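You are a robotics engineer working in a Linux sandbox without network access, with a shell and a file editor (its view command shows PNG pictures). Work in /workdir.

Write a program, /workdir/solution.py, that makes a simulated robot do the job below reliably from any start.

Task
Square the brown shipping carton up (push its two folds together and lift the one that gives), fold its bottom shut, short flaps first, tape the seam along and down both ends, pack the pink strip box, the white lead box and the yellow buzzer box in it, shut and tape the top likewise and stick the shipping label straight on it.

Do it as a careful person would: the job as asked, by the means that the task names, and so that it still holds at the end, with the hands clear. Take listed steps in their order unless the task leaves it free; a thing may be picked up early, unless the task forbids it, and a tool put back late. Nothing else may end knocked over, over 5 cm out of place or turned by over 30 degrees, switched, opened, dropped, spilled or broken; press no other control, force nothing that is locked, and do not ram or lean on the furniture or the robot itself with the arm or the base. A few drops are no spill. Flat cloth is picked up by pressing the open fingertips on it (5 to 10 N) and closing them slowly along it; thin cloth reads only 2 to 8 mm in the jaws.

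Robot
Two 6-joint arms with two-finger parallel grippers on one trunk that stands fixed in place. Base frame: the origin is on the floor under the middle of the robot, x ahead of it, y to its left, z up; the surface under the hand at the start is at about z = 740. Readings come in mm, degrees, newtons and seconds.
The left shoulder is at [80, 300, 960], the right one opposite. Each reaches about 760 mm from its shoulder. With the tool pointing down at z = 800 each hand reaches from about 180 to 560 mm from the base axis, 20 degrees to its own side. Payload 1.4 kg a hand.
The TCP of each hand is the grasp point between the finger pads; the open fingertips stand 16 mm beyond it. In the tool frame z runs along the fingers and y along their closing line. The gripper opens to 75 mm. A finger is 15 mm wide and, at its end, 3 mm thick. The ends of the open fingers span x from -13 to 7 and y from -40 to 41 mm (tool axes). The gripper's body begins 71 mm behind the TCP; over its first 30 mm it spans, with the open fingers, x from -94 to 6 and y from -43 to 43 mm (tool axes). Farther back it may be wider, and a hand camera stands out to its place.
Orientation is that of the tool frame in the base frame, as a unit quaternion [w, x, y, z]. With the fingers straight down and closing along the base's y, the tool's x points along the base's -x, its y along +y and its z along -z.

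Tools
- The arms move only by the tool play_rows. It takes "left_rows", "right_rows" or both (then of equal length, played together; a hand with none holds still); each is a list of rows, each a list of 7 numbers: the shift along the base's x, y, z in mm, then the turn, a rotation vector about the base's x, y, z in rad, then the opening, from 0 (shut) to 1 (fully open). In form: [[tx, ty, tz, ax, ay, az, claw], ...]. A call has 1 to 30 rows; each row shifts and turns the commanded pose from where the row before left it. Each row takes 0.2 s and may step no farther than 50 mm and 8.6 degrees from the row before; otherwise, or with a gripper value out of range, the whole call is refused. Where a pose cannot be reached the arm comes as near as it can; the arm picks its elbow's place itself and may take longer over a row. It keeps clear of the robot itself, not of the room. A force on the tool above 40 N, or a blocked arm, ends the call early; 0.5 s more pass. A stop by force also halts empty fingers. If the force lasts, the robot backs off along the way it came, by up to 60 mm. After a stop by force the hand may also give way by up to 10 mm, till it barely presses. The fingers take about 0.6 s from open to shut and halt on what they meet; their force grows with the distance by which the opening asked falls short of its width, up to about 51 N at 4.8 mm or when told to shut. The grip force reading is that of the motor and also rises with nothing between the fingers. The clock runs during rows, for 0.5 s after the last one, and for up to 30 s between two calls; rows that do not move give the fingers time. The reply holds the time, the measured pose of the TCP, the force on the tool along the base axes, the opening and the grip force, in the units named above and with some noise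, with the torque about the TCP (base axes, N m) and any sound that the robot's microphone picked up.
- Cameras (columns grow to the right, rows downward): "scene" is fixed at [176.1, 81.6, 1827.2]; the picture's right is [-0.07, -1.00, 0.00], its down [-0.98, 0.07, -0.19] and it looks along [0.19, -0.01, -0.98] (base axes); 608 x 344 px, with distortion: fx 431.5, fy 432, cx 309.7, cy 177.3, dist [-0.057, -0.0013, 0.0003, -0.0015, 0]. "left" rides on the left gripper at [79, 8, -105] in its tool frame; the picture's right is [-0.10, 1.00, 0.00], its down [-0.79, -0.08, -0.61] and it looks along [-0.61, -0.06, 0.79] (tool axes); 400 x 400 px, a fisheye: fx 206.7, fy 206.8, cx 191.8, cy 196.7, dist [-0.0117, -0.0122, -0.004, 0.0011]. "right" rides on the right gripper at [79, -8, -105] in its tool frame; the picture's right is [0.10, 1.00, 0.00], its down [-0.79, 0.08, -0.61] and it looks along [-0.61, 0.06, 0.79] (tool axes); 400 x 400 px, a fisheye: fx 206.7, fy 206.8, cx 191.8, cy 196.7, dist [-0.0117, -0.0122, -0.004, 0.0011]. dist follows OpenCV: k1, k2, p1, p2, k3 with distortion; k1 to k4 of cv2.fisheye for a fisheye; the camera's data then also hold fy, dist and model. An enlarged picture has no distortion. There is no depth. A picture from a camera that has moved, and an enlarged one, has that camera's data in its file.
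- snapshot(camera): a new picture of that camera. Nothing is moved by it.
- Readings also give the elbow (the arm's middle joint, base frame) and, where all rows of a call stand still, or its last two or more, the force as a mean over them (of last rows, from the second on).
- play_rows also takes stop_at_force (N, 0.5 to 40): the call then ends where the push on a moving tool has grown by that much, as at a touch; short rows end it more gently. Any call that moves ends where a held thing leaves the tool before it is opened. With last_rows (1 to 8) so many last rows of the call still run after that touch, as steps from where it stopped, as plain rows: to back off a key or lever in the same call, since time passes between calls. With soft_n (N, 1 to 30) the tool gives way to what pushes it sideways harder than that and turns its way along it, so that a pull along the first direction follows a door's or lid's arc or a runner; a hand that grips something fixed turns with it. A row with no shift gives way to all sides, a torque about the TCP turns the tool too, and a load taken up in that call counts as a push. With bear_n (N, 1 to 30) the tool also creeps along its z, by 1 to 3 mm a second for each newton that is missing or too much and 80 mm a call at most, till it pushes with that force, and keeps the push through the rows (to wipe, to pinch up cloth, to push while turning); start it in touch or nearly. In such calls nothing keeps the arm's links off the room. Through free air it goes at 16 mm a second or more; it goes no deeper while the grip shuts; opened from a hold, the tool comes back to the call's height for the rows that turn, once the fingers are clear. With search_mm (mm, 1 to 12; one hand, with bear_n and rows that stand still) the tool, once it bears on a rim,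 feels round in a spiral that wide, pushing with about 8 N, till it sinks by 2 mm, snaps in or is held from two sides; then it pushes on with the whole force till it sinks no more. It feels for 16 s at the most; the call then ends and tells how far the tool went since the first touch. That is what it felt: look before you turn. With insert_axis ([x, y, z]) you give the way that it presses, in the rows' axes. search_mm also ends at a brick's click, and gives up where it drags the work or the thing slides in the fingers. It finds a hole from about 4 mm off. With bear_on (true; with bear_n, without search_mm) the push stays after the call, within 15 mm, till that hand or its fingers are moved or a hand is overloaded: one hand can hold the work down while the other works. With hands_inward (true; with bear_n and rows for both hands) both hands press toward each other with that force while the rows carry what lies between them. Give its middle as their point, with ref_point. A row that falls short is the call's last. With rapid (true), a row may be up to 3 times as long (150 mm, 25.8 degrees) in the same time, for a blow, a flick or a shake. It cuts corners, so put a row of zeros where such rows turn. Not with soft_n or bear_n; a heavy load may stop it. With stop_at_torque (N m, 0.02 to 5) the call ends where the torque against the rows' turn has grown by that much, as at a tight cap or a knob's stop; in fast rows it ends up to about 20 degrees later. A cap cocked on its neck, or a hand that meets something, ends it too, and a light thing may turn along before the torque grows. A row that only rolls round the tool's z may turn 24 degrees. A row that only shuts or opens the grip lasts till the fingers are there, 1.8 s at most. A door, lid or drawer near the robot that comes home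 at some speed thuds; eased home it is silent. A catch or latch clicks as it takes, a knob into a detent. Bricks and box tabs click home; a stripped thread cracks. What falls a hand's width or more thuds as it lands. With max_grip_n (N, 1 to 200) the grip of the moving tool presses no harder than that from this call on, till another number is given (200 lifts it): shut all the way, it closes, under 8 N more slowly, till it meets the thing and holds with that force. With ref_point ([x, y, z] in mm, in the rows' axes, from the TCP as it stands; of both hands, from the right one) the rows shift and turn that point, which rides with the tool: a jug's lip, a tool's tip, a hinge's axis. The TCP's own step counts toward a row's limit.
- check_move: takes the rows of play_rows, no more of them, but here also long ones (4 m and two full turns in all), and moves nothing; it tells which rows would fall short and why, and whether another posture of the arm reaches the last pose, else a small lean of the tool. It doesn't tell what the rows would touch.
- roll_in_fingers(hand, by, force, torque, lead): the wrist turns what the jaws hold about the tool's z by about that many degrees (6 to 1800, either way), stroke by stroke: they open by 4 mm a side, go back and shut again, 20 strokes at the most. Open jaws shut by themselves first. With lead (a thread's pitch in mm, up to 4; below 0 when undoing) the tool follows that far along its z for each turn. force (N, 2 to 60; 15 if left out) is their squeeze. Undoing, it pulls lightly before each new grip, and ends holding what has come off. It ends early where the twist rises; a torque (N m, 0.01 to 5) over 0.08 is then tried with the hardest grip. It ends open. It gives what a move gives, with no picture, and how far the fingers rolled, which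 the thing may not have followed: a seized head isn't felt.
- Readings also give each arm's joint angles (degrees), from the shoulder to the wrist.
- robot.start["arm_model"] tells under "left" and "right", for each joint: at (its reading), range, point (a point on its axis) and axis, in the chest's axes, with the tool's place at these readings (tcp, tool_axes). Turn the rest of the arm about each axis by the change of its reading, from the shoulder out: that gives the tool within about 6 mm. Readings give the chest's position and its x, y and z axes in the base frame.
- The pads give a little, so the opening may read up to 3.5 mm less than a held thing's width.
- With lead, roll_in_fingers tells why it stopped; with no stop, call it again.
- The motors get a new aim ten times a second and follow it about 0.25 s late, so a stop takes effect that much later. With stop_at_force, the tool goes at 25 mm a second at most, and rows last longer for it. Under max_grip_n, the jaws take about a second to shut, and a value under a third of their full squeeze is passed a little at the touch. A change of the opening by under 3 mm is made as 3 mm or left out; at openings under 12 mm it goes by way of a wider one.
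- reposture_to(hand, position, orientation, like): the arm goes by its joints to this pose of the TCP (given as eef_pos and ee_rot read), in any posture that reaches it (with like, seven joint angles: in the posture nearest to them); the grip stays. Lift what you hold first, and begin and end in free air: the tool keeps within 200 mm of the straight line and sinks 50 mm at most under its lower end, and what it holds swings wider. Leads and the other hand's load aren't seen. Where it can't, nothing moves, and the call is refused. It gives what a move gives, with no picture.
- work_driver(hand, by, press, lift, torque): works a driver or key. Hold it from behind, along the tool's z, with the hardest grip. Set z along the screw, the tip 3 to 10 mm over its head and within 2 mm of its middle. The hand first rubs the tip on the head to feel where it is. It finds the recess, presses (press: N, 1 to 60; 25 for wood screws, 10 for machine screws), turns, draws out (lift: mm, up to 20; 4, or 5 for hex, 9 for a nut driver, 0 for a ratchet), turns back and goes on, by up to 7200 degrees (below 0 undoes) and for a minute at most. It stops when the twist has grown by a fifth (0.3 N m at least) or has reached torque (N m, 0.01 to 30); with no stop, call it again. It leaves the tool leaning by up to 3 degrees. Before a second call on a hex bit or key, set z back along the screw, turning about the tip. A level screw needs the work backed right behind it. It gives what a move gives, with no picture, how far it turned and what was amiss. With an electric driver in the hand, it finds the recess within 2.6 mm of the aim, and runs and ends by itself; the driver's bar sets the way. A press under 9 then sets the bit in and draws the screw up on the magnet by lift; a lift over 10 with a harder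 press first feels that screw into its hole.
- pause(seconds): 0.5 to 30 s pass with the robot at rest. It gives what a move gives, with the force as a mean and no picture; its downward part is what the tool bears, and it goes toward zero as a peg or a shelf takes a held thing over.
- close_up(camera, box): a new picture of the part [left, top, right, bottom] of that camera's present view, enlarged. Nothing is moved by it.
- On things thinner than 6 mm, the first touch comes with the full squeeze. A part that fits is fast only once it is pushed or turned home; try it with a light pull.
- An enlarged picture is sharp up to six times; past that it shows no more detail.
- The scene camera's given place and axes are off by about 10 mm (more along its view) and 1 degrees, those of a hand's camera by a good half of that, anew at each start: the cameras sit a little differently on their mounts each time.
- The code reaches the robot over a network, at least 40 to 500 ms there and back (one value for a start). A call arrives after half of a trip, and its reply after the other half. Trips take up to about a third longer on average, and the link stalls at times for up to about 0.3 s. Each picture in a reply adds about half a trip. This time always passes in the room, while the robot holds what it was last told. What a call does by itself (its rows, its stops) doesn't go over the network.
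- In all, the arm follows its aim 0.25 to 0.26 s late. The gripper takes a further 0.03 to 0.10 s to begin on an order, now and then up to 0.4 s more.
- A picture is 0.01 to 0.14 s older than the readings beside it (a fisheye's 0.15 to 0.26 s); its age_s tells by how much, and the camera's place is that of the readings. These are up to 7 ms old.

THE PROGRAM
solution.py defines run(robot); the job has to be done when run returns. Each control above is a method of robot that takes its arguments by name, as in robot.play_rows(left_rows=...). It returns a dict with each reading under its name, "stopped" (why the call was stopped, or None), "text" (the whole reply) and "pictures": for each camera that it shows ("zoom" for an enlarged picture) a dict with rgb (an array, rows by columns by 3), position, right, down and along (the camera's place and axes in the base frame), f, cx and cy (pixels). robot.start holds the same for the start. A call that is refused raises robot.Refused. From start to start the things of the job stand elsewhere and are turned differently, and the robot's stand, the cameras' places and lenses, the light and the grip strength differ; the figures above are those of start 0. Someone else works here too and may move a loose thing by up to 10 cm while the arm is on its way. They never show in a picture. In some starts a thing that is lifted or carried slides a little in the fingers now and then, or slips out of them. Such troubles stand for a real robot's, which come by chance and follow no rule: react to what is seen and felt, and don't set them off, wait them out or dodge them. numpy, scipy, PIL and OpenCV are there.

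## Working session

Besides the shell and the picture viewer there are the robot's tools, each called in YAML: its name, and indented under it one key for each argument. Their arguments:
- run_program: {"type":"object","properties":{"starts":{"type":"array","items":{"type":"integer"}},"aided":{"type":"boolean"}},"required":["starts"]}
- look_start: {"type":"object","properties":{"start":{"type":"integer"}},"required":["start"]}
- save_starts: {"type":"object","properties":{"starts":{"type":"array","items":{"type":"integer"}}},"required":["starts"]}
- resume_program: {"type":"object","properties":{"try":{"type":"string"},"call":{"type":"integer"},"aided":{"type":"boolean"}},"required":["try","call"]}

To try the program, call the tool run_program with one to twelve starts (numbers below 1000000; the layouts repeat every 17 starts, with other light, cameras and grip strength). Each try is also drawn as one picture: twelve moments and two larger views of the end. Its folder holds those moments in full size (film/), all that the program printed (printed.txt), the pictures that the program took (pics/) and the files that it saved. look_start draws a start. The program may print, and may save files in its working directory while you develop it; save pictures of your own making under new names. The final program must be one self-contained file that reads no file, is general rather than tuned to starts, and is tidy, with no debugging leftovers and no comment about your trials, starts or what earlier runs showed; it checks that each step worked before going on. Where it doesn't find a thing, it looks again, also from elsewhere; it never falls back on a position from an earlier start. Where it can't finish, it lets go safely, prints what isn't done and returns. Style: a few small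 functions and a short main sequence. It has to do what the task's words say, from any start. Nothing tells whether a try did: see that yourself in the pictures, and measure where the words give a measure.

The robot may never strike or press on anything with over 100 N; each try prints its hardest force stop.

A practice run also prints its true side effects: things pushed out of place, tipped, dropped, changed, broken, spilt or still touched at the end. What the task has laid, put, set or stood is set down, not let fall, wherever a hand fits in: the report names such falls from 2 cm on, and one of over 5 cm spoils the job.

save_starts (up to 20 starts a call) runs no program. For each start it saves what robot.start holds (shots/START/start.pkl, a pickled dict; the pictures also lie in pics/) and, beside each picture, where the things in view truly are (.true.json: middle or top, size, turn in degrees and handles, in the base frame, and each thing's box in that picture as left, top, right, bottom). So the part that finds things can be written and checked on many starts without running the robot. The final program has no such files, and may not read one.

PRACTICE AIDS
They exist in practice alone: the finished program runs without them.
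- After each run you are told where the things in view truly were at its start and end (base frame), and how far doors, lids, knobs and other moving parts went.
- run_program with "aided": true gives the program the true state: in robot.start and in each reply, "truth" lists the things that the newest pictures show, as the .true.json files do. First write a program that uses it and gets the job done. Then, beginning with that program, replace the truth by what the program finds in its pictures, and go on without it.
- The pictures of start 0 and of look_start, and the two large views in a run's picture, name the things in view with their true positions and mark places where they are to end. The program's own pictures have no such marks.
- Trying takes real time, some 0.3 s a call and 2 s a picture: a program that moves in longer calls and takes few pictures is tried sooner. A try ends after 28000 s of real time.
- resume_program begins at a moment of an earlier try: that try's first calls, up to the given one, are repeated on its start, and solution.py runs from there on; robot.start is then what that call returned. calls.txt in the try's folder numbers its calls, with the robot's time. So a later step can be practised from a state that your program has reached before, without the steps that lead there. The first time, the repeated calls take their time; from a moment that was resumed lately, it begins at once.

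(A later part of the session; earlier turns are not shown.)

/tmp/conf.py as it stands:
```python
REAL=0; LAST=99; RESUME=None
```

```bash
    """The grip on a box at B with which it goes into the carton, and how easily the hand takes it."""
    grips = [pose(R=turn(Z, a)) @ box_grip(BOXES[name], *BOX_PLACES[name][1:]) for a in (0, 180)]
    return max(((grip, grip_ease(rig, name, B, grip)) for grip in grips), key=lambda g: g[1])


def pick_box(rig, name, grip):
    """Lift a box with the left hand; tells whether the hand has it."""
    left = rig.arms['left']
    B = reach_thing(rig, 'left', name, lambda B: shifted(B @ grip, 60 * Z), 1)
    for height in (27, 0):
        rig.move({'left': shifted(B @ grip, height * Z)}, speed=60)
        rig.settle('left')
    if short_of(rig, 'left') < 7:
        rig.grip({'left': 0}, max_grip_n=25)
    status(rig, 'grip', ['left'])  #D
    if abs(left.width - BOXES[name][1] + 1) < 4:
        load(left, grip, box_balls(name), 1.5)
        del rig.blocks[name]
        lift(rig, 'left', by=52 * Z)
        if abs(left.width - BOXES[name][1] + 1) < 4:
            return True
    load(left)
    rig.grip({'left': 1}, max_grip_n=200)
    lift(rig, 'left', by=60 * Z)
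    locate(rig, name)
    return False


def release_box(rig, name):
    left = rig.arms['left']
    load(left)
    rig.move({'left': shifted(left.at(), 1 * Z)})
    rig.grip({'left': (BOXES[name][1] + 13) / 75}, max_grip_n=200)


def out_of_the_way(rig, name, B):
    corners = apply(B, CUBE * BOXES[name] / 2)
    return corners[:, 1].min() > 280 or corners[:, 0].min() > 570 and corners[:, 1].min() > 100


def parking(rig, name):
    """A grip on a box and a free place on the left, out of the carton's way, from which the box can be packed."""
    size, B = BOXES[name], rig.things[name]
    others = [rig.blocks[other] for other in BOXES if other != name and other in rig.blocks]

    def grip_for(flip, off, tilt, side):
        grip = box_grip(size, off, tilt)
        return pose(R=turn(Z, flip)) @ about(grip[:3, 3], X, side) @ grip

    def spot_worth(spot):
        P = pose((*spot[:2], B[2, 3]), turn(Z, spot[2]))
        rim = apply(P, block(size))
        if not out_of_the_way(rig, name, P) or rim[:, 0].min() < rig.edge + 10 or clearance(np.c_[rim, np.full(len(rim), 22)], others) < 0:
            return -99
        return min(packing_grip(rig, name, P)[1], ease(rig, 'left', [shifted(P @ grip, z * Z) for z in (0, 55)], solid(rig, name), 75))
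    grips = itertools.product((0, 180), (0, -20, 20), range(-60, 41, 10), (0, -12, 12))
    way, value = choose(grips, lambda g: 0.04 * abs(g[1]) + 0.06 * abs(g[2]) + 0.3 * abs(g[3]), lambda g: grip_ease(rig, name, B, grip_for(*g)))
    grip = grip_for(*way)
    spots = itertools.product(range(240, 641, 20), range(310, 511, 15), range(0, 360, 20))
    spot, room = choose(spots, lambda s: 0.01 * np.hypot(s[0] - B[0, 3], s[1] - 400) + 0.5 * abs(np.sin(np.radians(s[2]))), spot_worth)
    log('parking', name, way, '%.0f' % value, spot, '%.0f' % room)  #D
    return (grip, pose((*spot[:2], B[2, 3]), turn(Z, spot[2]))) if min(value, room) > 0 else None


def clear_site(rig):
    """Move the boxes that are in the carton's way, or that cannot be packed from where they are."""
    for _ in range(7):
        awkward = [name for name in BOXES for B in [rig.things[name]] if not out_of_the_way(rig, name, B) or packing_grip(rig, name, B)[1] < 3]
        if not awkward:
            return
        plans = ((name, parking(rig, name)) for name in sorted(awkward, key=lambda name: -rig.things[name][1, 3]))
        name, (grip, P) = next(((name, plan) for name, plan in plans if plan), (None, (None, None)))
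        check(name, 'no free place for the boxes')
        if pick_box(rig, name, grip):
            rig.travel('left', shifted(P @ grip, 52 * Z), speed=120)
            rig.move({'left': shifted(P @ grip, 12 * Z)}, speed=70)
            rig.settle('left')
            rig.move({'left': shifted(P @ grip, -4 * Z)}, speed=30)
            release_box(rig, name)
            lift(rig, 'left', by=60 * Z)
            remember(rig, name, P)
            locate(rig, name)
    raise Failed('the boxes could not be moved aside')


def lying_carton(middle, walls=2):
    """The carton whose flat outline has this middle, with its walls at an angle."""
    flat = Carton(pose((*middle[:2, 3], TABLE + 6.6), middle[:3, :3]) @ pose((-2, -50.5, 0), turn(X, 90)), walls=2)
    return flat.changed(walls=walls)


def under(carton):
    """The frame on the table under the middle of a lying carton's lower wall."""
    return carton.S @ pose(-carton.slant() - (0, 2, 50.5), turn(X, -90))


def squaring_poses(S):
    carton = Carton(S, walls=2)
    folds, square = fold_tools(under(carton), 0, 8, 8), carton.changed(walls=87).S
    return {'left': [folds['left'], lip_tool(square, 8, -30), lip_tool(square, 22)], 'right': [folds['right']]}


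def draw_flat(rig):
    """Press on the flat carton with both hands and draw it to where it can be squared up."""
    S = site(rig, lying_carton(seam_frame(400, -15, TABLE)), squaring_poses, (0, 8, -8))
    goal = pose((*apply(S, (2, 0, -50.5))[:2], TABLE + 5), S[:3, :3] @ turn(X, -90))
    for _ in range(7):
        T = rig.things['flat']
        far, angle = gap(T, goal)
        if far < 12 and angle < 4:
            return
        step = blend(T, goal, min(1, 45 / max(angle, 1)))
        across = turn(Z, azimuth_of(step[:3, :3] @ T[0, :3]) / -2) @ Y
        spots = {hand: apply(inv(T), T[:3, 3] + SIDE[hand] * 95 * across) + 6 * Z for hand in SIDE}

        def presses(F, up=0):
            return {hand: natural(hand, apply(F, spots[hand] + up * Z), 10) for hand in SIDE}
        for hand, P in presses(T, 55).items():
            rig.travel(hand, P, 0)
        if gap(T, locate(rig, 'flat'))[0] > 20:
            continue
        rig.move(presses(T, 10))
        rig.settle(*SIDE)
        rig.move(presses(T), push=dict.fromkeys(SIDE, -7 * Z), speed=30)
        way = [presses(pose(blend(T, step, s)[:3, 3], blend(T, step, s * s)[:3, :3])) for s in np.r_[np.linspace(0.15, 1, 3 + int(far / 50)), 1]]
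        rig.firm({hand: [w[hand] for w in way] for hand in SIDE}, bearing=dict.fromkeys(SIDE, Z), speed=60)
        status(rig, 'drawn')  #D
        lift(rig, *SIDE, by=55 * Z)
        remember(rig, 'flat', step)
        locate(rig, 'flat')
    raise Failed('the flat carton could not be drawn into place')


def square_up(rig):
    """Push the two folds together and lift the one that gives; the hands end holding the walls upright."""
    note_carton(rig, lying_carton(rig.things.pop('flat')))
    del rig.blocks['flat']
    for _ in range(3):
        for hand, T in fold_tools(under(rig.carton), rig.carton.angles['walls'], 14, 55).items():
            rig.travel(hand, T, 0.16 * (hand == 'right'))
        see_carton(rig, 'walls')
        F, start = under(rig.carton), rig.carton.angles['walls'] * (rig.carton.angles['walls'] > 6)
        rig.move(fold_tools(F, start, 12, 8), speed=70)
        rig.settle(*SIDE)
        rig.move(fold_tools(F, start, 7, 0), speed=30)
        rig.move(fold_tools(F, start, -1.5, 0), speed=30)
        for angle, force in ((1, 18), (7, 18), (12, 16), (18, 13), (25, 10), (45, 7), (70, 5), (86, 4)):
            if angle > start:
                lifting = turn(F[:3, 1], -0.33 * angle) @ F[:3, 0]
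                rig.move(fold_tools(F, angle), push={'left': force * F[:3, 0] - 3 * Z, 'right': -force * lifting}, speed=40)
        status(rig, 'squared')  #D
        see_carton(rig, 'walls', walls=86)
        if rig.carton.angles['walls'] > 72:
            return
        lift(rig, *SIDE, by=60 * Z)
        see_carton(rig, 'walls')
    raise Failed('the carton did not square up')


def stand_up(rig, goal, leaving={}):
    """Take the lying carton by its upper flap and hang it over the goal, while the other hand may leave it."""
    left = rig.arms['left']
    S = reach(rig, lambda S: {'left': lip_tool(S, 8, -30) @ pose((20, 0, -15))}, 0.8) @ pose(rig.carton.slant() - 77 * Y)
    pivot = apply(S, (0, -79, -103 if rig.carton.angles['other'] else -178))

    def tilted(angle, off):
        return about(pivot, S[:3, 0], -angle) @ S @ pose((0, 0, 0)) @ inv(S) @ lip_tool(S, off) if False else pose(
            lip_tool(S, off)[:3, 3] + apply(about(pivot, S[:3, 0], -angle), apply(S, (-50, 77, 77))) - apply(S, (-50, 77, 77)), lip_tool(S, off)[:3, :3])
    rig.move({'left': [shifted(lip_tool(S, 10, 0), -12 * S[:3, 0]), lip_tool(S, 22)]}, speed=50)
    rig.settle('left')
    rig.move({'left': tilted(1, 11)}, {'left': 26 / 75}, speed=60)
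    rig.move({'left': [tilted(8, 6), tilted(16, 2), tilted(24, 0)], **leaving}, {'left': 0}, dict.fromkeys(leaving, NONE), speed=160)
    status(rig, 'lip', ['left'])  #D
    check(1.5 < left.width < 6, 'the flap was not caught')
    if leaving:
        rig.move({'right': shifted(rig.arms['right'].aim, 90 * S[:3, 0] + 40 * S[:3, 2] - 20 * Z), 'left': shifted(left.aim, 25 * Z)})
    first, last = left.aim, shifted(hang_tool(goal), 6 * Z)
    rig.move({'left': [shifted(blend(first, last, s), 46 * np.sin(np.pi * s) * Z) for s in np.linspace(0, 1, 7)[1:]]})
    rig.settle('left')
    rig.move({'left': shifted(last, -6 * Z)}, push={'left': -1.5 * Z}, speed=30)


def far_wall_frame(rig):
    """The opening as it will be when the walls are square and the far wall has stayed in place."""
    return rig.carton.S @ pose(rig.carton.slant() - 77 * Y)


def long_flap_poses(S):
    return {'left': [flap_tool(S, 0, 70, 155), flap_tool(S, 69), flap_tool(S, 66, 62, 150)],
            'right': [bridge_tool(S, (-52, -44, 2)), near_tool(S, -14, 58)]}


def stand_bottom_up(rig):
    """Stand the squared carton on its top flaps, and bend its corners past square so that they stay open."""
    left, right = rig.arms['left'], rig.arms['right']
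    goal = site(rig, Carton(seam_frame(385, -40, BOTTOM_UP)), lambda S: {'left': [hang_tool(S), flap_tool(S, 69)], 'right': [end_tool(S, 'right', (52, 77, 42), 44)]})
    u = rig.carton.S[:3, 0]
    lift(rig, 'left', by=-35 * u + 15 * Z)
    lift(rig, 'left', by=-10 * u + 60 * Z)
    stand_up(rig, goal, {'right': [shifted(right.aim, 30 * u + 40 * Z), shifted(right.aim, 70 * u + 50 * Z)]})
    note_carton(rig, Carton(goal, walls=40))
    see_carton(rig, 'walls', expected=goal @ pose(77 * Y - rig.carton.slant()))
    S = far_wall_frame(rig)
    rig.travel('right', end_tool(S, 'right', (108, 77, 94), 44), 0.75)
    rig.settle('right')
    rig.move({'right': end_tool(S, 'right', (52, 77, 42), 44)}, speed=60)
    rig.settle('right')
    rig.grip({'right': 0})
    status(rig, 'handover')  #D
    check(1.5 < right.width < 6, 'the carton was not handed over')
    rig.grip({'left': 40 / 75})
    rig.move({'left': [shifted(left.aim, S[:3, :3] @ by) for by in ((-35, 0, 40), (-80, -15, 55), (-130, -40, 55))], 'right': right.aim}, push={'left': NONE, 'right': -2 * Z})
    see_carton(rig, 'walls')
    S, walls = far_wall_frame(rig), rig.carton.angles['walls']
    rig.travel('left', wall_tool(S, walls, 60, 40), 1)
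    rig.move({'left': wall_tool(S, walls, 35)})
    rig.settle('left')
    rig.move({'left': [wall_tool(S, angle) for angle in np.linspace(walls, 122, 12)]}, push={'left': 3 * S[:3, 0]}, speed=60)
    rig.move({'left': end_tool(S, 'left', (185, -28, 10), 48)}, push={'left': NONE}, speed=70)
    see_carton(rig, 'walls', expected=S @ pose(77 * Y - rig.carton.changed(walls=69).slant()) @ pose(rig.carton.slant() - rig.carton.changed(walls=69).slant()), walls=69)


def fold_short_flaps(rig, *hands):
    """Each hand pushes the short flap at its end in and down into the opening."""
    for _ in range(3):
        S = far_wall_frame(rig)
        for hand in hands:
            rig.travel(hand, shifted(end_tool(S, hand, SHORT_FOLD[0][:3], *SHORT_FOLD[0][3:]), 12 * Z), 0)
        see_carton(rig, 'walls', *hands)
        S = far_wall_frame(rig)
        way = {hand: [end_tool(S, hand, s[:3], *s[3:]) for s in SHORT_FOLD] for hand in hands}
        push = {hand: [S[:3, :3] @ turn(Y, SIDE[hand] * a) @ (SIDE[hand] * f, 0, 0) for f, a in ((4, 0), (5, 10), (4, 35), (3, 65), (3, 90), (3, 105))] for hand in hands}
        rig.move({hand: way[hand][0] for hand in hands})
        rig.settle(*hands)
        rig.move({hand: way[hand][1:4] for hand in hands}, push={hand: push[hand][:3] for hand in hands}, speed=22)
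        rig.move({hand: way[hand][4:] for hand in hands}, push={hand: push[hand][3:] for hand in hands}, speed=30)
        status(rig, 'short', hands)  #D
        rig.move({hand: [end_tool(S, hand, p, 42) for p in ((75, 0, 25), (150, 10, 70))] for hand in hands}, push=dict.fromkeys(hands, NONE), speed=70)
        rig.carton = Carton(S, **{**rig.carton.angles, 'walls': 90, **dict.fromkeys(hands, 62)})
        see_carton(rig, 'walls', *hands)
        if min(rig.carton.angles[hand] for hand in hands) > 42:
            return
    raise Failed('a short flap did not fold')


def take_far_flap(rig):
    left = rig.arms['left']
    for _ in range(3):
        S = reach(rig, lambda S: {'left': flap_tool(S, rig.carton.angles['far'], 66, 140)}, 0.75, 'far')
        rig.move({'left': flap_tool(S, rig.carton.angles['far'])}, speed=60)
        rig.settle('left')
        rig.grip({'left': 0})
        status(rig, 'far flap', ['left'])  #D
        if 1.5 < left.width < 6:
            return
        rig.move({'left': flap_tool(S, rig.carton.angles['far'], 66, 140)}, {'left': 0.75})
    raise Failed('the long flap was not caught')


def fold_bottom_short_flaps(rig):
    fold_short_flaps(rig, 'left')
    take_far_flap(rig)
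    S = rig.carton.S
    rig.grip({'right': 0.8})
    rig.move({'right': [end_tool(S, 'right', p, 44) for p in ((85, 77, 70), (125, 68, 85), (160, 45, 80))]}, push={'right': NONE})
    fold_short_flaps(rig, 'right')


def fold_top_short_flaps(rig):
    fold_short_flaps(rig, *SIDE)
    take_far_flap(rig)


def fold_long_flaps(rig):
    """With the far flap in the left hand: fold it over the short flaps, push the near one after it and crease both."""
    left, right, S = rig.arms['left'], rig.arms['right'], rig.carton.S
    goal = site(rig, Carton(seam_frame(405, -45, S[2, 3]), **rig.carton.angles), long_flap_poses, (0, -5, -10))
    if (gap(S, goal) > vec(15, 5)).any():
        held = inv(S) @ left.aim
        rig.firm({'left': [blend(S, goal, s) @ held for s in (0.3, 0.6, 1, 1)]}, speed=60)
        rig.relax('left')
        see_carton(rig, expected=goal)
    S = reach(rig, lambda S: {'right': bridge_tool(S, (20, -34, 100))}, 0)
    rig.move({'right': bridge_tool(S, (-50, -44, 55)), 'left': flap_tool(S)})
    rig.settle('right')
    rig.move({'right': bridge_tool(S, (-52, -44, 2))}, push={'right': -4 * Z}, speed=40)
    rig.move({'left': [flap_tool(S, angle) for angle in (14, 27, 40)]}, push={'left': NONE}, spin=14)
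    rig.move({'right': [bridge_tool(S, (-40, -44, 40)), bridge_tool(S, (20, -44, 100))]}, push={'right': NONE})
    rig.move({'left': [flap_tool(S, angle) for angle in (52, 62, 69)]}, spin=14)
    note_carton(rig, rig.carton.changed(far=68, left=89, right=89))
    S = reach(rig, lambda S: {'right': shifted(near_tool(S, -14, 58), 40 * Z)}, 1, 'far', 'near')
    rig.move({'right': near_tool(S, -14, 58)})
    rig.settle('right')
    for angle in (-3, 5, 13, 21, 28, 34, 38, 40, 40, 40):
        rig.firm({'right': [near_tool(S, angle, 56 - angle / 8)], 'left': [left.aim]}, speed=40)
        tip = apply(inv(S) @ right.at(), TIP) + 39 * Y
        if np.degrees(np.arctan2(tip[1] + 5, tip[2])) > 27:
            break
    right.trim *= 0.3
    rig.firm({'right': [near_tool(S, angle, 52) for angle in (48, 58, 66)]}, speed=40)
    S = see_carton(rig, 'far', 'near', near=60)
    check(rig.carton.angles['near'] > 40, 'the near long flap did not fold')
    rig.relax(*SIDE)
    rig.move({'right': end_tool(S, 'right', (-10, 0, 14), 34), 'left': left.aim}, push={'right': -4 * Z}, speed=30)
    rig.grip({'left': 16 / 75})
    rig.move({'left': [flap_tool(S, 68, 58, 112), flap_tool(S, 66, 62, 150)]}, speed=40)
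    rig.move({'right': end_tool(S, 'right', (-10, 0, 3), 34)}, {'right': 40 / 75}, {'right': -14 * Z}, speed=30)
    see_carton(rig, 'far', 'near', near=90, far=90)  #D
    rig.move({'right': [end_tool(S, 'right', p, 34) for p in ((0, 0, 40), (40, 0, 85))]}, push={'right': NONE})
    see_carton(rig, 'far', 'near', near=46, far=46)
    check(min(rig.carton.angles['near'], rig.carton.angles['far']) > 30, 'the long flaps did not fold')


def slide_carton(rig, goal, within=(12, 5)):
    """Take the standing carton between the open jaws by two opposite edges and slide it to the goal."""
    def corners(S, out=0, up=0):
        return {hand: shifted(corner_tool(S, hand, out), up * Z) for hand in SIDE}

    def squeeze(S):
        return {hand: SIDE[hand] * 6 * S[:3, :3] @ unit((114, -79, 0)) for hand in SIDE}
    for _ in range(4):
        if (gap(rig.carton.S, goal) < vec(*within)).all():
            return
        S = reach(rig, lambda S: corners(S, 42, 15), 0.75)
        rig.move(corners(S, 16))
        rig.settle(*SIDE)
        rig.move(corners(S), push=squeeze(S), speed=30)
        way = [blend(S, goal, s) for s in np.linspace(0, 1, 7)[1:]]
        rig.move({hand: [corners(G)[hand] for G in way] for hand in SIDE}, push={hand: [squeeze(G)[hand] for G in way] for hand in SIDE}, speed=60)
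        rig.settle(*SIDE, within=3, tries=2)
        status(rig, 'slid')  #D
        rig.move({hand: [corners(goal, 16)[hand], corners(goal, 42, 15)[hand]] for hand in SIDE}, push=dict.fromkeys(SIDE, NONE), speed=60)
        see_carton(rig, expected=goal)
    check((gap(rig.carton.S, goal) < 2 * vec(*within)).all(), 'the carton could not be slid into place')


def pick_gun(rig, grip):
    right = rig.arms['right']
    for _ in range(3):
        G = reach_thing(rig, 'right', 'gun', lambda G: shifted(G @ grip, 80 * Z), 0.75)
        for height in (32, 0):
            rig.move({'right': shifted(G @ grip, height * Z)}, speed=70)
            rig.settle('right')
        if short_of(rig, 'right') < 7:
            rig.grip({'right': 0})
            load(right, grip, GUN_BALLS, 4.7, (20, -5, 0), ROLLER)
        lift(rig, 'right', by=30 * Z)
        status(rig, 'gun', ['right'])  #D
        if 12 < right.width < 35:
            del rig.blocks['gun']
            return G
        load(right)
        rig.grip({'right': 0.75})
        lift(rig, 'right')
    raise Failed('the tape gun could not be picked up')


def put_gun(rig, G, grip):
    right = rig.arms['right']
    rig.move({'right': shifted(G @ grip, 18 * Z)}, speed=80)
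    rig.settle('right')
    rig.move({'right': shifted(G @ grip, -3 * Z)}, speed=30)
    load(right)
    rig.move({'right': G @ grip})
    rig.grip({'right': 0.75})
    lift(rig, 'right', by=80 * Z)
    remember(rig, 'gun', G)


def shift_gun(rig, goal):
    """Set the gun, which lies on its side, down elsewhere; returns where it lay."""
    G = pick_gun(rig, GRIP_TO_TURN)
    rig.move({'right': [shifted(blend(G, goal, s) @ GRIP_TO_TURN, 30 * Z) for s in (0.25, 0.5, 0.75, 1)]})
    put_gun(rig, goal, GRIP_TO_TURN)
    return G


def gun_stand(rig):
    """A place near the gun's own from which the hand can take it the way that taping needs."""
    home, blocks = rig.things['gun'], solid(rig, 'gun', 'carton')

    def bulk(G):
        return np.c_[apply(G, GUN_BALLS[:, :3]), GUN_BALLS[:, 3]]

    def worth(change):
        G = slid(home, change)
        parts = bulk(G)
        fits = min(-315 - (parts[:, 1] + parts[:, 3]).max(), parts[3, 0] - rig.edge - 70, parts[2, 0] - rig.edge, parts[:, 1].min() - rig.wall + 1270) + 10
        fits = min(fits, clearance(parts, blocks[1:]) - 5, *(clearance(bulk(blend(home, G, s)), blocks[1:]) - min(5, clearance(bulk(home), blocks[1:])) + 10 for s in (0.2, 0.4, 0.7)))
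        return fits if fits < 0 else min(fits, *(ease(rig, 'right', [shifted(G @ grip, z * Z) for z in (0, 80)], blocks, 56) for grip in (GRIP_TO_TURN, GRIP_TO_TAPE)))
    change, value = choose(itertools.product(range(-220, 81, 20), range(-140, 161, 20), range(0, 91, 10)), lambda c: 0.02 * np.linalg.norm(c), worth)
    log('gun stand', change, '%.0f' % value)  #D
    return slid(home, change)


def taping_poses(S):
    run = [TAPE_RUN[part][-1] for part in ('second half', 'round', 'down', 'away')] + [(140, -52, 25)]
    return {'right': [gun_at(S, *step) @ GRIP_TO_TAPE for step in run], 'left': [end_tool(S, 'left', (80, 0, 3), 34), side_tool(S, (10, 100, 25))]}


def run_gun(rig, S, part, pressing=NONE, speed=35):
    """Run the roller along a part of the seam, pressing with a force given in the carton's axes."""
    force = S[:3, :3] @ pressing
    bearing = {'right': unit(force)} if force.any() else None
    rig.firm({'right': [gun_at(S, *step) @ rig.gun_grip for step in TAPE_RUN[part]]}, {'right': force}, bearing, speed=speed, spin=14 if part == 'cut' else 25)
    gunlog(rig, S, part)  #D


def tape_seam(rig):
    """Hold the long flaps down and tape up one end, along the seam and down the other end."""
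    left, right = rig.arms['left'], rig.arms['right']
    usual = Carton(seam_frame(405, -75, rig.carton.S[2, 3], 45), **rig.carton.angles)
    slide_carton(rig, site(rig, usual, taping_poses, (0, -10, -20), (60, -50, 70)), (15, 7))
    go_to_posture(rig, 'left')
    if rig.gun_home is None:
        rig.gun_home = shift_gun(rig, gun_stand(rig))
    stand, rig.gun_grip = pick_gun(rig, GRIP_TO_TAPE), GRIP_TO_TAPE
    lift(rig, 'right', by=90 * Z)
    S = reach(rig, lambda S: {'left': end_tool(S, 'left', (80, 0, 68), 34)}, 1, 'near', 'far')
    rig.move({'left': end_tool(S, 'left', (80, 0, 20), 34)}, push={'left': -6 * Z}, speed=40)
    rig.move({'left': end_tool(S, 'left', (80, 0, 3), 34)}, {'left': 40 / 75}, {'left': -14 * Z}, speed=30)
    note_carton(rig, rig.carton.changed(near=90, far=90))
    rig.travel('right', gun_at(S, 160, -30, 25) @ rig.gun_grip)
    rig.settle('right')
    S = see_carton(rig, 'near', 'far')
    check(min(rig.carton.angles['near'], rig.carton.angles['far']) > 75, 'the long flaps are not held shut')
    gunlog(rig, S, 'ready')  #D
    rig.move({'right': gun_at(S, 140, -52, 25) @ rig.gun_grip})
    rig.settle('right')
    run_gun(rig, S, 'up', -5 * X, 25)
    run_gun(rig, S, 'over')
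    run_gun(rig, S, 'first half', -5 * Z)
    rig.move({'left': [shifted(left.aim, 25 * Z), shifted(left.aim, 35 * Z + 70 * S[:3, 1]), side_tool(S, (-50, 135, 25))]}, {'left': 0}, {'left': NONE})
    run_gun(rig, S, 'second half', -5 * Z)
    rig.move({'left': [side_tool(S, (10, 100, 25)), side_tool(S, (40, 50, 25))]})
    rig.move({'left': side_tool(S, (40, 50, 0))}, push={'left': -12 * Z}, speed=40)
    run_gun(rig, S, 'edge', -5 * Z)
    run_gun(rig, S, 'round')
    run_gun(rig, S, 'down', 5 * X, 25)
    run_gun(rig, S, 'cut', 3 * X)
    rig.relax('right')
    run_gun(rig, S, 'away', speed=30)
    rig.relax('right')
    rig.move({'left': [side_tool(S, (40, 55, 30)), side_tool(S, (-30, 130, 30))]}, push={'left': NONE})
    go_to_posture(rig, 'left')
    lift(rig, 'right', by=150 * Z)
    rig.travel('right', shifted(stand @ rig.gun_grip, 70 * Z))
    put_gun(rig, stand, rig.gun_grip)
    see_carton(rig, 'near', 'far')
    check(min(rig.carton.angles['near'], rig.carton.angles['far']) > 75, 'the tape does not hold the seam')


def tipping_poses(S):
    frames = [pose((*S[:2, 3], z), S[:3, :3] @ turn(X, -angle)) for angle, z in TIPPING[::2] + TIPPING[-1:]]
    return {hand: [clamp_tool(K, hand, 15) for K in frames] for hand in SIDE}


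def packing_tool(S, name, height=0):
    """The hand with a box at this height over its place in the carton; higher up it keeps off the flaps."""
    (u, w), off, tilt = BOX_PLACES[name]
    inward = np.interp(height, (48, 85, 130), (0, 10, 20)) * np.sign(w)
    T = S @ pose((u, w - inward, BOXES[name][2] / 2 - 95 + height), turn(Z, 180)) @ box_grip(BOXES[name], off, tilt)
    return about(T[:3, 3], S[:3, 1], np.interp(height, (85, 130, 180), (tilt, min(tilt, 0), min(tilt, -6))) - tilt) @ T


def turn_over(rig):
    """Tip the carton on its side between both hands, then stand it up by a top flap."""
    goal = site(rig, Carton(seam_frame(415, 0, BOTTOM_UP), **rig.carton.angles), tipping_poses)
    slide_carton(rig, goal, (14, 4))
    clear_site(rig)

    def clamps(K, out=0):
        return {hand: clamp_tool(K, hand, out) for hand in SIDE}
    K = reach(rig, lambda S: clamps(shifted(S, -51.5 * Z), 30), 0.73) @ pose(-51.5 * Z)
    rig.move(clamps(K, 12))
    rig.settle(*SIDE)
    rig.move(clamps(K), push={hand: SIDE[hand] * 10 * K[:3, 0] for hand in SIDE}, speed=30)
    way = [pose((*G[:2, 3], z), G[:3, :3] @ turn(X, -angle)) for angle, z in TIPPING for G in [blend(K, goal, angle / 82)]]
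    rig.move({hand: [clamps(G)[hand] for G in way] for hand in SIDE}, speed=60)
    status(rig, 'tipped')  #D
    rig.move({hand: [clamps(way[-1], 12)[hand], shifted(clamps(way[-1], 25)[hand], 20 * Z)] for hand in SIDE}, push=dict.fromkeys(SIDE, NONE), speed=60)
    rig.carton = Carton(pose((*goal[:2, 3], TABLE + 79), goal[:3, :3] @ turn(X, -90)) @ pose(50.5 * Z), **rig.carton.angles).turned_over()
    see_carton(rig)
    lift(rig, *SIDE, by=70 * Z)
    go_to_posture(rig, 'right')
    place = site(rig, Carton(seam_frame(385, 85, UPRIGHT), other=90), lambda S: {'left': [packing_tool(S, name, 180) for name in BOXES]})
    stand_up(rig, place)
    rig.move({'left': rig.arms['left'].aim}, {'left': 0.7}, {'left': NONE}, rest=2)
    lift(rig, 'left', by=-55 * rig.arms['left'].aim[:3, 2])
    see_carton(rig, *FLAPS, expected=place)


def pack(rig):
    """Set the three boxes down side by side in the carton."""
    for name in BOX_PLACES:
        for _ in range(4):
            grip, value = packing_grip(rig, name, rig.things[name])
            if pick_box(rig, name, grip):
                break
        else:
            raise Failed('the %s box could not be picked up' % name)
        S = reach(rig, lambda S: {'left': packing_tool(S, name, 180)}, None)
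        for height in (130, 85, 48, 20):
            rig.move({'left': packing_tool(S, name, height)}, speed=70)
            rig.settle('left', tries=2)
        rig.move({'left': packing_tool(S, name, -3)}, speed=40)
        status(rig, 'in', ['left'])  #D
        release_box(rig, name)
        rig.move({'left': [packing_tool(S, name, height) for height in (35, 85, 130, 175)]})
        del rig.things[name]
        see_carton(rig)
        boxlog(rig)  #D


def label_tool(S, grip, back, height):
    return S @ pose((-back, -38, height + 2), turn(Z, 180)) @ grip


def stick_label(rig):
    """Pull the label off the feeder, lay it on the top along the seam and press it on."""
    right, F = rig.arms['right'], rig.things['label']
    ways = itertools.product(range(-40, 41, 10), (30, 22, 38, 46))
    way, value = choose(ways, lambda w: 0.1 * abs(w[0]) + 0.2 * abs(w[1] - 30), lambda w: ease(rig, 'right', [F @ label_grip(*w, deep) for deep in (-30, 14)], solid(rig, 'label'), 40))
    log('label grip', way, value)  #D
    grip = label_grip(way[0], way[1] + 2)
    usual = Carton(seam_frame(400, 20, UPRIGHT, 0), **rig.carton.angles)
    slide_carton(rig, site(rig, usual, lambda S: {'right': [label_tool(S, grip, 23, 110), label_tool(S, grip, 0, 6), label_tool(S, grip, -50, 22)]}, range(-30, 31, 10)), (18, 8))
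    go_to_posture(rig, 'left')
    F = reach_thing(rig, 'right', 'label', lambda F: F @ label_grip(*way, -30), 40 / 75)
    rig.move({'right': F @ label_grip(*way)}, speed=40)
    rig.settle('right')
    rig.grip({'right': 0})
    rig.move({'right': [shifted(right.aim, -25 * F[:3, 0] + 20 * Z), shifted(right.aim, -40 * F[:3, 0] + 120 * Z)]}, speed=50)
    labellog(rig, 'up')  #D
    right.held = [(-3, 0, 40, 42), (-3, 0, 90, 42)]
    S = reach(rig, lambda S: {'right': label_tool(S, grip, 23, 112)}, None)
    labellog(rig, 'over')  #D
    for back, height in ((23, 85), (15, 60), (5, 35), (0, 15), (0, 6)):
        rig.move({'right': label_tool(S, grip, back, height)}, speed=40)
        rig.settle('right')

    def dab(along, height):
        return aimed(apply(S, (along, -38, height + 2)), -60, 25)
    rig.travel('left', dab(-40, 40), 0)
    rig.move({'left': dab(-40, 0)}, push={'left': -8 * Z}, speed=40)
    rig.move({'right': label_tool(S, grip, 0, 11)}, {'right': 14 / 75})
    rig.move({'right': shifted(label_tool(S, grip, 0, 22), -47 * unit(right.aim[:3, 2] * (1, 1, 0)))}, speed=30)
    right.held = ()
    lift(rig, 'right', by=70 * S[:3, 0] + 50 * Z)
    for along in (0, 40):
        lift(rig, 'left', by=14 * Z)
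        rig.move({'left': dab(along, 14)})
        rig.move({'left': dab(along, 0)}, push={'left': -8 * Z}, speed=40)
    lift(rig, 'left')
    labellog(rig, 'end')  #D


def put_gun_back(rig):
    shift_gun(rig, rig.gun_home)


def withdraw(rig):
    for hand in SIDE:
        go_to_posture(rig, hand)


STEPS = [survey, clear_site, draw_flat, square_up, stand_bottom_up, fold_bottom_short_flaps, fold_long_flaps, tape_seam, turn_over, pack,
         fold_top_short_flaps, fold_long_flaps, tape_seam, put_gun_back, stick_label, withdraw]
EOF
python3 - <<'EOF'
s=open('/workdir/fin/rig.py').read()
s=s.replace("self.blocks, self.moved, self.scene_shift = {}, False, np.eye(4)","self.blocks, self.things, self.moved, self.scene_shift = {}, {}, False, np.eye(4)\n        self.scene = self.edge = self.wall = self.carton = self.gun_home = self.gun_grip = None")
open('/workdir/fin/rig.py','w').write(s)
s=open('/workdir/fin/job.py').read()
a=s.index("    def tilted(angle, off):"); b=s.index("    rig.move({'left': [shifted(lip_tool(S, 10, 0)")
s=s[:a]+'''    def tilted(angle, off):
        edge = apply(S, (0, 77, 77))
        return shifted(lip_tool(S, off), apply(about(pivot, S[:3, 0], -angle), edge) - edge)
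'''+s[b:]
open('/workdir/fin/job.py','w').write(s)
EOF
cat > fin/dev.py <<'EOF'
import pickle, os, time, traceback, sys
np.set_printoptions(precision=1,suppress=True,linewidth=200)
_logf=open('log.txt','w'); DEV={'n':0,'G':np.eye(4),'look':0,'step':''}
def log(*a): print(*a,file=_logf,flush=True)
def status(rig,tag='',hands=SIDE):
    for h in hands:
        a=rig.arms[h]; T=a.at()
        log('  ',tag,'t%.0f'%rig.reply['time'],h[0],'at',T[:3,3],'err',T[:3,3]-a.aim[:3,3],'%.1fdeg'%gap(T,a.aim)[1],'F',a.force,'w',a.width)
class Counted:
    def __init__(s,robot): s.__dict__.update(_r=robot,start=robot.start,Refused=robot.Refused)
    def __getattr__(s,k):
        f=getattr(s._r,k)
        def g(**a):
            DEV['n']+=1; r=f(**a)
            for l in r['text'].split('\n'):
                if 'hear' in l and 'rip' not in l: log('     HEARD',l[:100])
            return r
        return g
def truths(views): return {t['name'].replace('brown shipping carton','c').strip():t for v in views for t in v.truth or []}
def true_things(T):
    o={k.split()[0]:pose(t['centre'],turn(Z,t['yaw'])) for k,t in T.items() if 'box' in k}
    if 'c inside' in T: t=T['c inside']; R=turn(Z,t['yaw']); o['flat']=pose(vec(*t['top'][:2],745)+44.5*R[:,1]+77*R[:,0],R)
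    if 'red tape gun' in T: t=T['red tape gun']; o['gun']=pose(t['centre'],turn(Z,t['yaw']))
    if 'shipping label' in T: t=T['shipping label']; o['label']=pose(t['centre'],turn(Z,t['yaw']+90))
    return o
def yaw_of(T): return np.degrees(np.arctan2(T[1,0],T[0,0]))
def miss(k,F,T):
    p=180 if k in BOXES else 360
    return '%s %s'%(k,None) if F is None else '%s %s %.0f'%(k,F[:2,3].round(),yaw_of(F))+('' if T is None else ' err %s %.1f'%(F[:2,3]-(DEV['G']@T)[:2,3],(yaw_of(F)-yaw_of(DEV['G']@T)+p/2)%p-p/2))
def keep(name,views,**extra):
    os.makedirs('looks',exist_ok=True); DEV['look']+=1
    V=[{**{k:x for k,x in v.__dict__.items() if k not in('colours','free')},'arms':{h:a.__dict__ for h,a in v.arms.items()}} for v in views]
    pickle.dump(dict(extra,views=V,G=DEV['G'],step=DEV['step'],n=DEV['n']),open('looks/%03d_%s.pkl'%(DEV['look'],name),'wb'))
def align(rig,views,F):
    T=true_things(truths(views)); ks=[k for k in F if F[k] is not None and k in T and gap(F[k],T[k])[0]<60]
    if len(ks)>2:
        A=np.array([F[k][:3,3] for k in ks]); B=np.array([T[k][:3,3] for k in ks]); a,b=A.mean(0),B.mean(0)
        R=turn(Z,np.degrees(np.arctan2(np.cross(B-b,A-a)[:,2].sum(),((A-a)*(B-b))[:,:2].sum()))); DEV['G']=pose((a-R@b)*(1,1,0),R)
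    log('edge %.0f wall %.0f'%(rig.edge,rig.wall),'|'.join(miss(k,F[k],T.get(k)) for k in F))
def noted(rig,name,views,F):
    log('   #%d'%(DEV['look']+1),'t%.0f'%rig.reply['time'],miss(name,F,true_things(truths(views)).get(name)),[v.camera[0] for v in views]); keep(name,views,found=F,near=rig.things.get(name),thing=name)
def cparts(th):
    c,s=np.cos(np.radians(th)),np.sin(np.radians(th)); P={}
    for n,p,h in (('front',(-75*c,-75*s-2),50.5),('back',(75*c,75*s+2),50.5),('left',(-110-2*s,2*c),46.5),('right',(110+2*s,-2*c),46.5)):
        P['c %s wall'%n if n!='front' else 'c']=('centre',vec(p[0],0,p[1]))
        P['c %s bottom flap'%n]=('pivot',vec(p[0],-h,p[1])); P['c %s top flap'%n]=('pivot',vec(p[0],h,p[1]))
    return P
def true_carton(T,guess,G):
    top=guess.angles['other']>45; last=DEV.setdefault('angles',{})
    last.update({k:t['now'] for k,t in T.items() if 'now' in t})
    th=next((T[k]['now'] if k!='c back wall' else 180-T[k]['now'] for k in ('c left wall','c right wall','c back wall') if k in T),last.get('th',2)); last['th']=th
    P=cparts(th); ks=[k for k in P if k in T]
    if len(ks)<3: return None
    A=[P[k][1] for k in ks]; B=[vec(*T[k][P[k][0]]) for k in ks]; a,b=np.mean(A,0),np.mean(B,0)
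    A=[p-a for p in A]; B=[p-b for p in B]
    for k in ks:
        if 'flap' in k and k.split()[1] in('front','back'):
            A.append(X*60*(1 if k in('c back bottom flap','c front top flap') else -1)); B.append(60*vec(*T[k]['axis']))
    R=Rotation.align_vectors(np.array(B),np.array(A))[0].as_matrix(); K=G@pose(b-R@a,R)
    sx=1 if K[:3,0]@guess.S[:3,0]>0 else -1; z=Y*(1 if top else -1); y=np.cross(z,X*sx)
    S=K@pose(z*50.5,np.column_stack([X*sx,y,z])); e='top' if top else 'bottom'
    names=dict(far='back' if y[2]>0 else 'front',near='front' if y[2]>0 else 'back',right='right' if sx>0 else 'left',left='left' if sx>0 else 'right')
    c=Carton(S,walls=180-th if top else th,other=guess.angles['other'],**{k:last.get('c %s %s flap'%(n,e),0) for k,n in names.items()})
    c.legs=[last.get('c %s %s flap'%(n,'bottom' if top else 'top'),0) for n in names.values()]; return c
def show(c): return '%s yaw %.1f tip %.0f '%(c.S[:3,3],yaw_of(c.S)+90,np.degrees(np.arccos(min(1,max(abs(c.S[2,2]),abs(c.S[2,1]))))))+' '.join('%s=%.0f'%(k[0],a) for k,a in c.angles.items() if k!='other')
def fit_carton(rig,views,guess,loose):
    T=truths(views); true=true_carton(T,guess,DEV['G']); tag='   #%d t%.0f %s'%(DEV['look']+1,rig.reply['time'],''.join(v.camera[0] for v in views))
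    keep('carton',views,guess=(guess.S,guess.angles),loose=loose,true=true and (true.S,true.angles,true.legs),blocks=dict(rig.blocks))
    if REAL:
        c=track(views,guess,loose)
        log(tag,show(c),'| off' if true else '',*([c.S[:2,3]-true.S[:2,3],'%.1f'%(yaw_of(c.S)-yaw_of(true.S)),' '.join('%s%+.0f'%(k[0],a-true.angles[k]) for k,a in c.angles.items() if abs(a-true.angles[k])>4),'tip %s'%show(true).split('tip ')[1].split()[0]] if true else [])); return c
    if true is None: log(tag,'NO TRUTH'); return guess
    log(tag,show(true),'legs',np.round(true.legs),'| guess off',guess.S[:2,3]-true.S[:2,3],'%.0f'%(yaw_of(guess.S)-yaw_of(true.S)))
    c=guess.changed(**{k:true.angles[k] for k in loose}); return c.changed(*(true.S@pose(-50*Z)-c.S@pose(-50*Z))[:2,3],yaw_of(true.S)-yaw_of(c.S))
def peek(rig,*cams):
    r=[rig.look(c) for c in cams]; return r,truths(r)
def gunlog(rig,S,tag):
    R=rig.arms['right']; s=''
    if tag in('ready','first half','down'):
        V,T=peek(rig,'right','scene'); keep('gun_held',V,grip=rig.gun_grip,S=S); g=T.get('red tape gun')
        if g: s='grip off %s'%apply(inv(R.at()@inv(rig.gun_grip)),apply(DEV['G'],g['centre']))
    log('    ',tag,'roller',apply(inv(S),apply(R.at(),R.point)),'F',S[:3,:3].T@R.force,'w',R.width,s)
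def boxlog(rig):
    V,T=peek(rig,'left'); keep('packed',V,S=rig.carton.S)
    log('     boxes',*['%s %s %.0f tilt %s'%(k[:5],apply(inv(rig.carton.S)@DEV['G'],t['centre']).round(),t['yaw'],t.get('tilt')) for k,t in T.items() if 'box' in k])
def labellog(rig,tag):
    V,T=peek(rig,'right','scene'); keep('label_'+tag,V,S=rig.carton.S); t=T.get('shipping label'); R=rig.arms['right']
    log('     label',tag,t and (apply(inv(rig.carton.S)@DEV['G'],t['centre']).round(),'yaw',t['yaw']+yaw_of(DEV['G'])-yaw_of(rig.carton.S),'tilt',t.get('tilt')),'w',R.width)
def pack_state(rig):
    d={k:v for k,v in rig.__dict__.items() if k not in('robot','arms','scene','carton','reply')}
    return dict(rig=d,arms={h:a.__dict__ for h,a in rig.arms.items()},scene=rig.scene and {k:v for k,v in rig.scene.__dict__.items() if k not in('arms','colours','free')},carton=rig.carton and (rig.carton.S,rig.carton.angles),dev=dict(DEV))
def run(robot):
    rig=Rig(Counted(robot)); first=0
    if RESUME:
        s=pickle.load(open('/workdir/runs/%s/ck%02d.pkl'%RESUME,'rb')); first=RESUME[1]; rig.__dict__.update(s['rig']); DEV.update(s['dev'])
        for h in SIDE: rig.arms[h].__dict__.update(s['arms'][h])
        rig.scene=View.__new__(View); rig.scene.__dict__.update(s['scene']); rig.carton=s['carton'] and Carton(s['carton'][0],**s['carton'][1])
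    try:
        for k,step in enumerate(STEPS):
            if first<=k<=LAST:
                DEV['step']='%02d_%s'%(k,step.__name__); log('== %d %s call %d t%.0f'%(k,step.__name__,DEV['n'],rig.reply['time'])); pickle.dump(pack_state(rig),open('ck%02d.pkl'%k,'wb')); step(rig)
        log('DONE t%.0f'%rig.reply['time']); pickle.dump(pack_state(rig),open('ck%02d.pkl'%(min(LAST,len(STEPS))+1),'wb')); log('call',DEV['n'])
    except Failed as e: log('FAILED',e,'call',DEV['n'])
    except Exception: log('CRASH',traceback.format_exc()[-900:])
EOF
cat > d.sh <<'EOF'
# d.sh REAL LAST [run step]
cd /workdir; echo "REAL=$1; LAST=$2; RESUME=$([ -n "$3" ] && echo "('$3',$4)" || echo None)" > /tmp/conf.py
python3 build.py fin/{kin,cam,plan,rig,mask,cal,see,things,carton,hands,world,job,dev}.py /tmp/conf.py
[ -n "$3" ] && python3 -c "
import pickle; print('resume at call',pickle.load(open('/workdir/runs/$3/ck%02d.pkl'%$4,'rb'))['dev']['n'])"; true
EOF
chmod +x d.sh; bash d.sh 0 99; grep -n "^from .* import \*" solution.py; python3 -m pyflakes solution.py 2>/dev/null | head
```

```text
(no output)
```

```bash
cd /workdir; ls; wc -l fin/*.py; cat d.sh; cat build.py
```

```text
L.py
b.sh
ba.pkl
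ba1.py
ba2.py
ba3.py
build.py
c1.py
c2.py
c3.py
cal3.py
cal4.py
calfit.py
calfit2.py
cand.pkl
d.sh
des.py
des2.py
fin
k1.py
k2.py
k3.py
k4.py
lay.py
layouts.pkl
layouts.py
lib.py
m.sh
m1.py
m2.py
m3.py
mont.py
off.py
p_-.pkl
p_g.pkl
p_gB.pkl
p_gL.pkl
p_gb.pkl
p_gf.pkl
p_gs.pkl
pics
runs
shots
show.sh
solution.py
src
start0
t1.py
t10.py
t11.py
t12.py
t13.py
t14.py
t15.py
t16.py
t17.py
t18.py
t19.py
t2.py
t3.py
t4.py
t5.py
t6.py
t7.py
t8.py
t9.py
  108 fin/cal.py
   46 fin/cam.py
   47 fin/carton.py
  104 fin/dev.py
  118 fin/hands.py
  602 fin/job.py
  133 fin/kin.py
   49 fin/mask.py
   63 fin/plan.py
  229 fin/rig.py
  126 fin/see.py
   90 fin/things.py
  185 fin/world.py
   22 fin/x1.py
 1922 total
# d.sh REAL LAST [run step]
cd /workdir; echo "REAL=$1; LAST=$2; RESUME=$([ -n "$3" ] && echo "('$3',$4)" || echo None)" > /tmp/conf.py
python3 build.py fin/{kin,cam,plan,rig,mask,cal,see,things,carton,hands,world,job,dev}.py /tmp/conf.py
[ -n "$3" ] && python3 -c "
import pickle; print('resume at call',pickle.load(open('/workdir/runs/$3/ck%02d.pkl'%$4,'rb'))['dev']['n'])"; true
import sys,re
out=''
for f in sys.argv[1:]:
    t=open(f).read()
    t=re.sub(r'^from [a-z]+ import \*\n','',t,flags=re.M)
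    out+=t+'\n\n'
open('/workdir/solution.py','w').write(out)
compile(out,'solution.py','exec')
```

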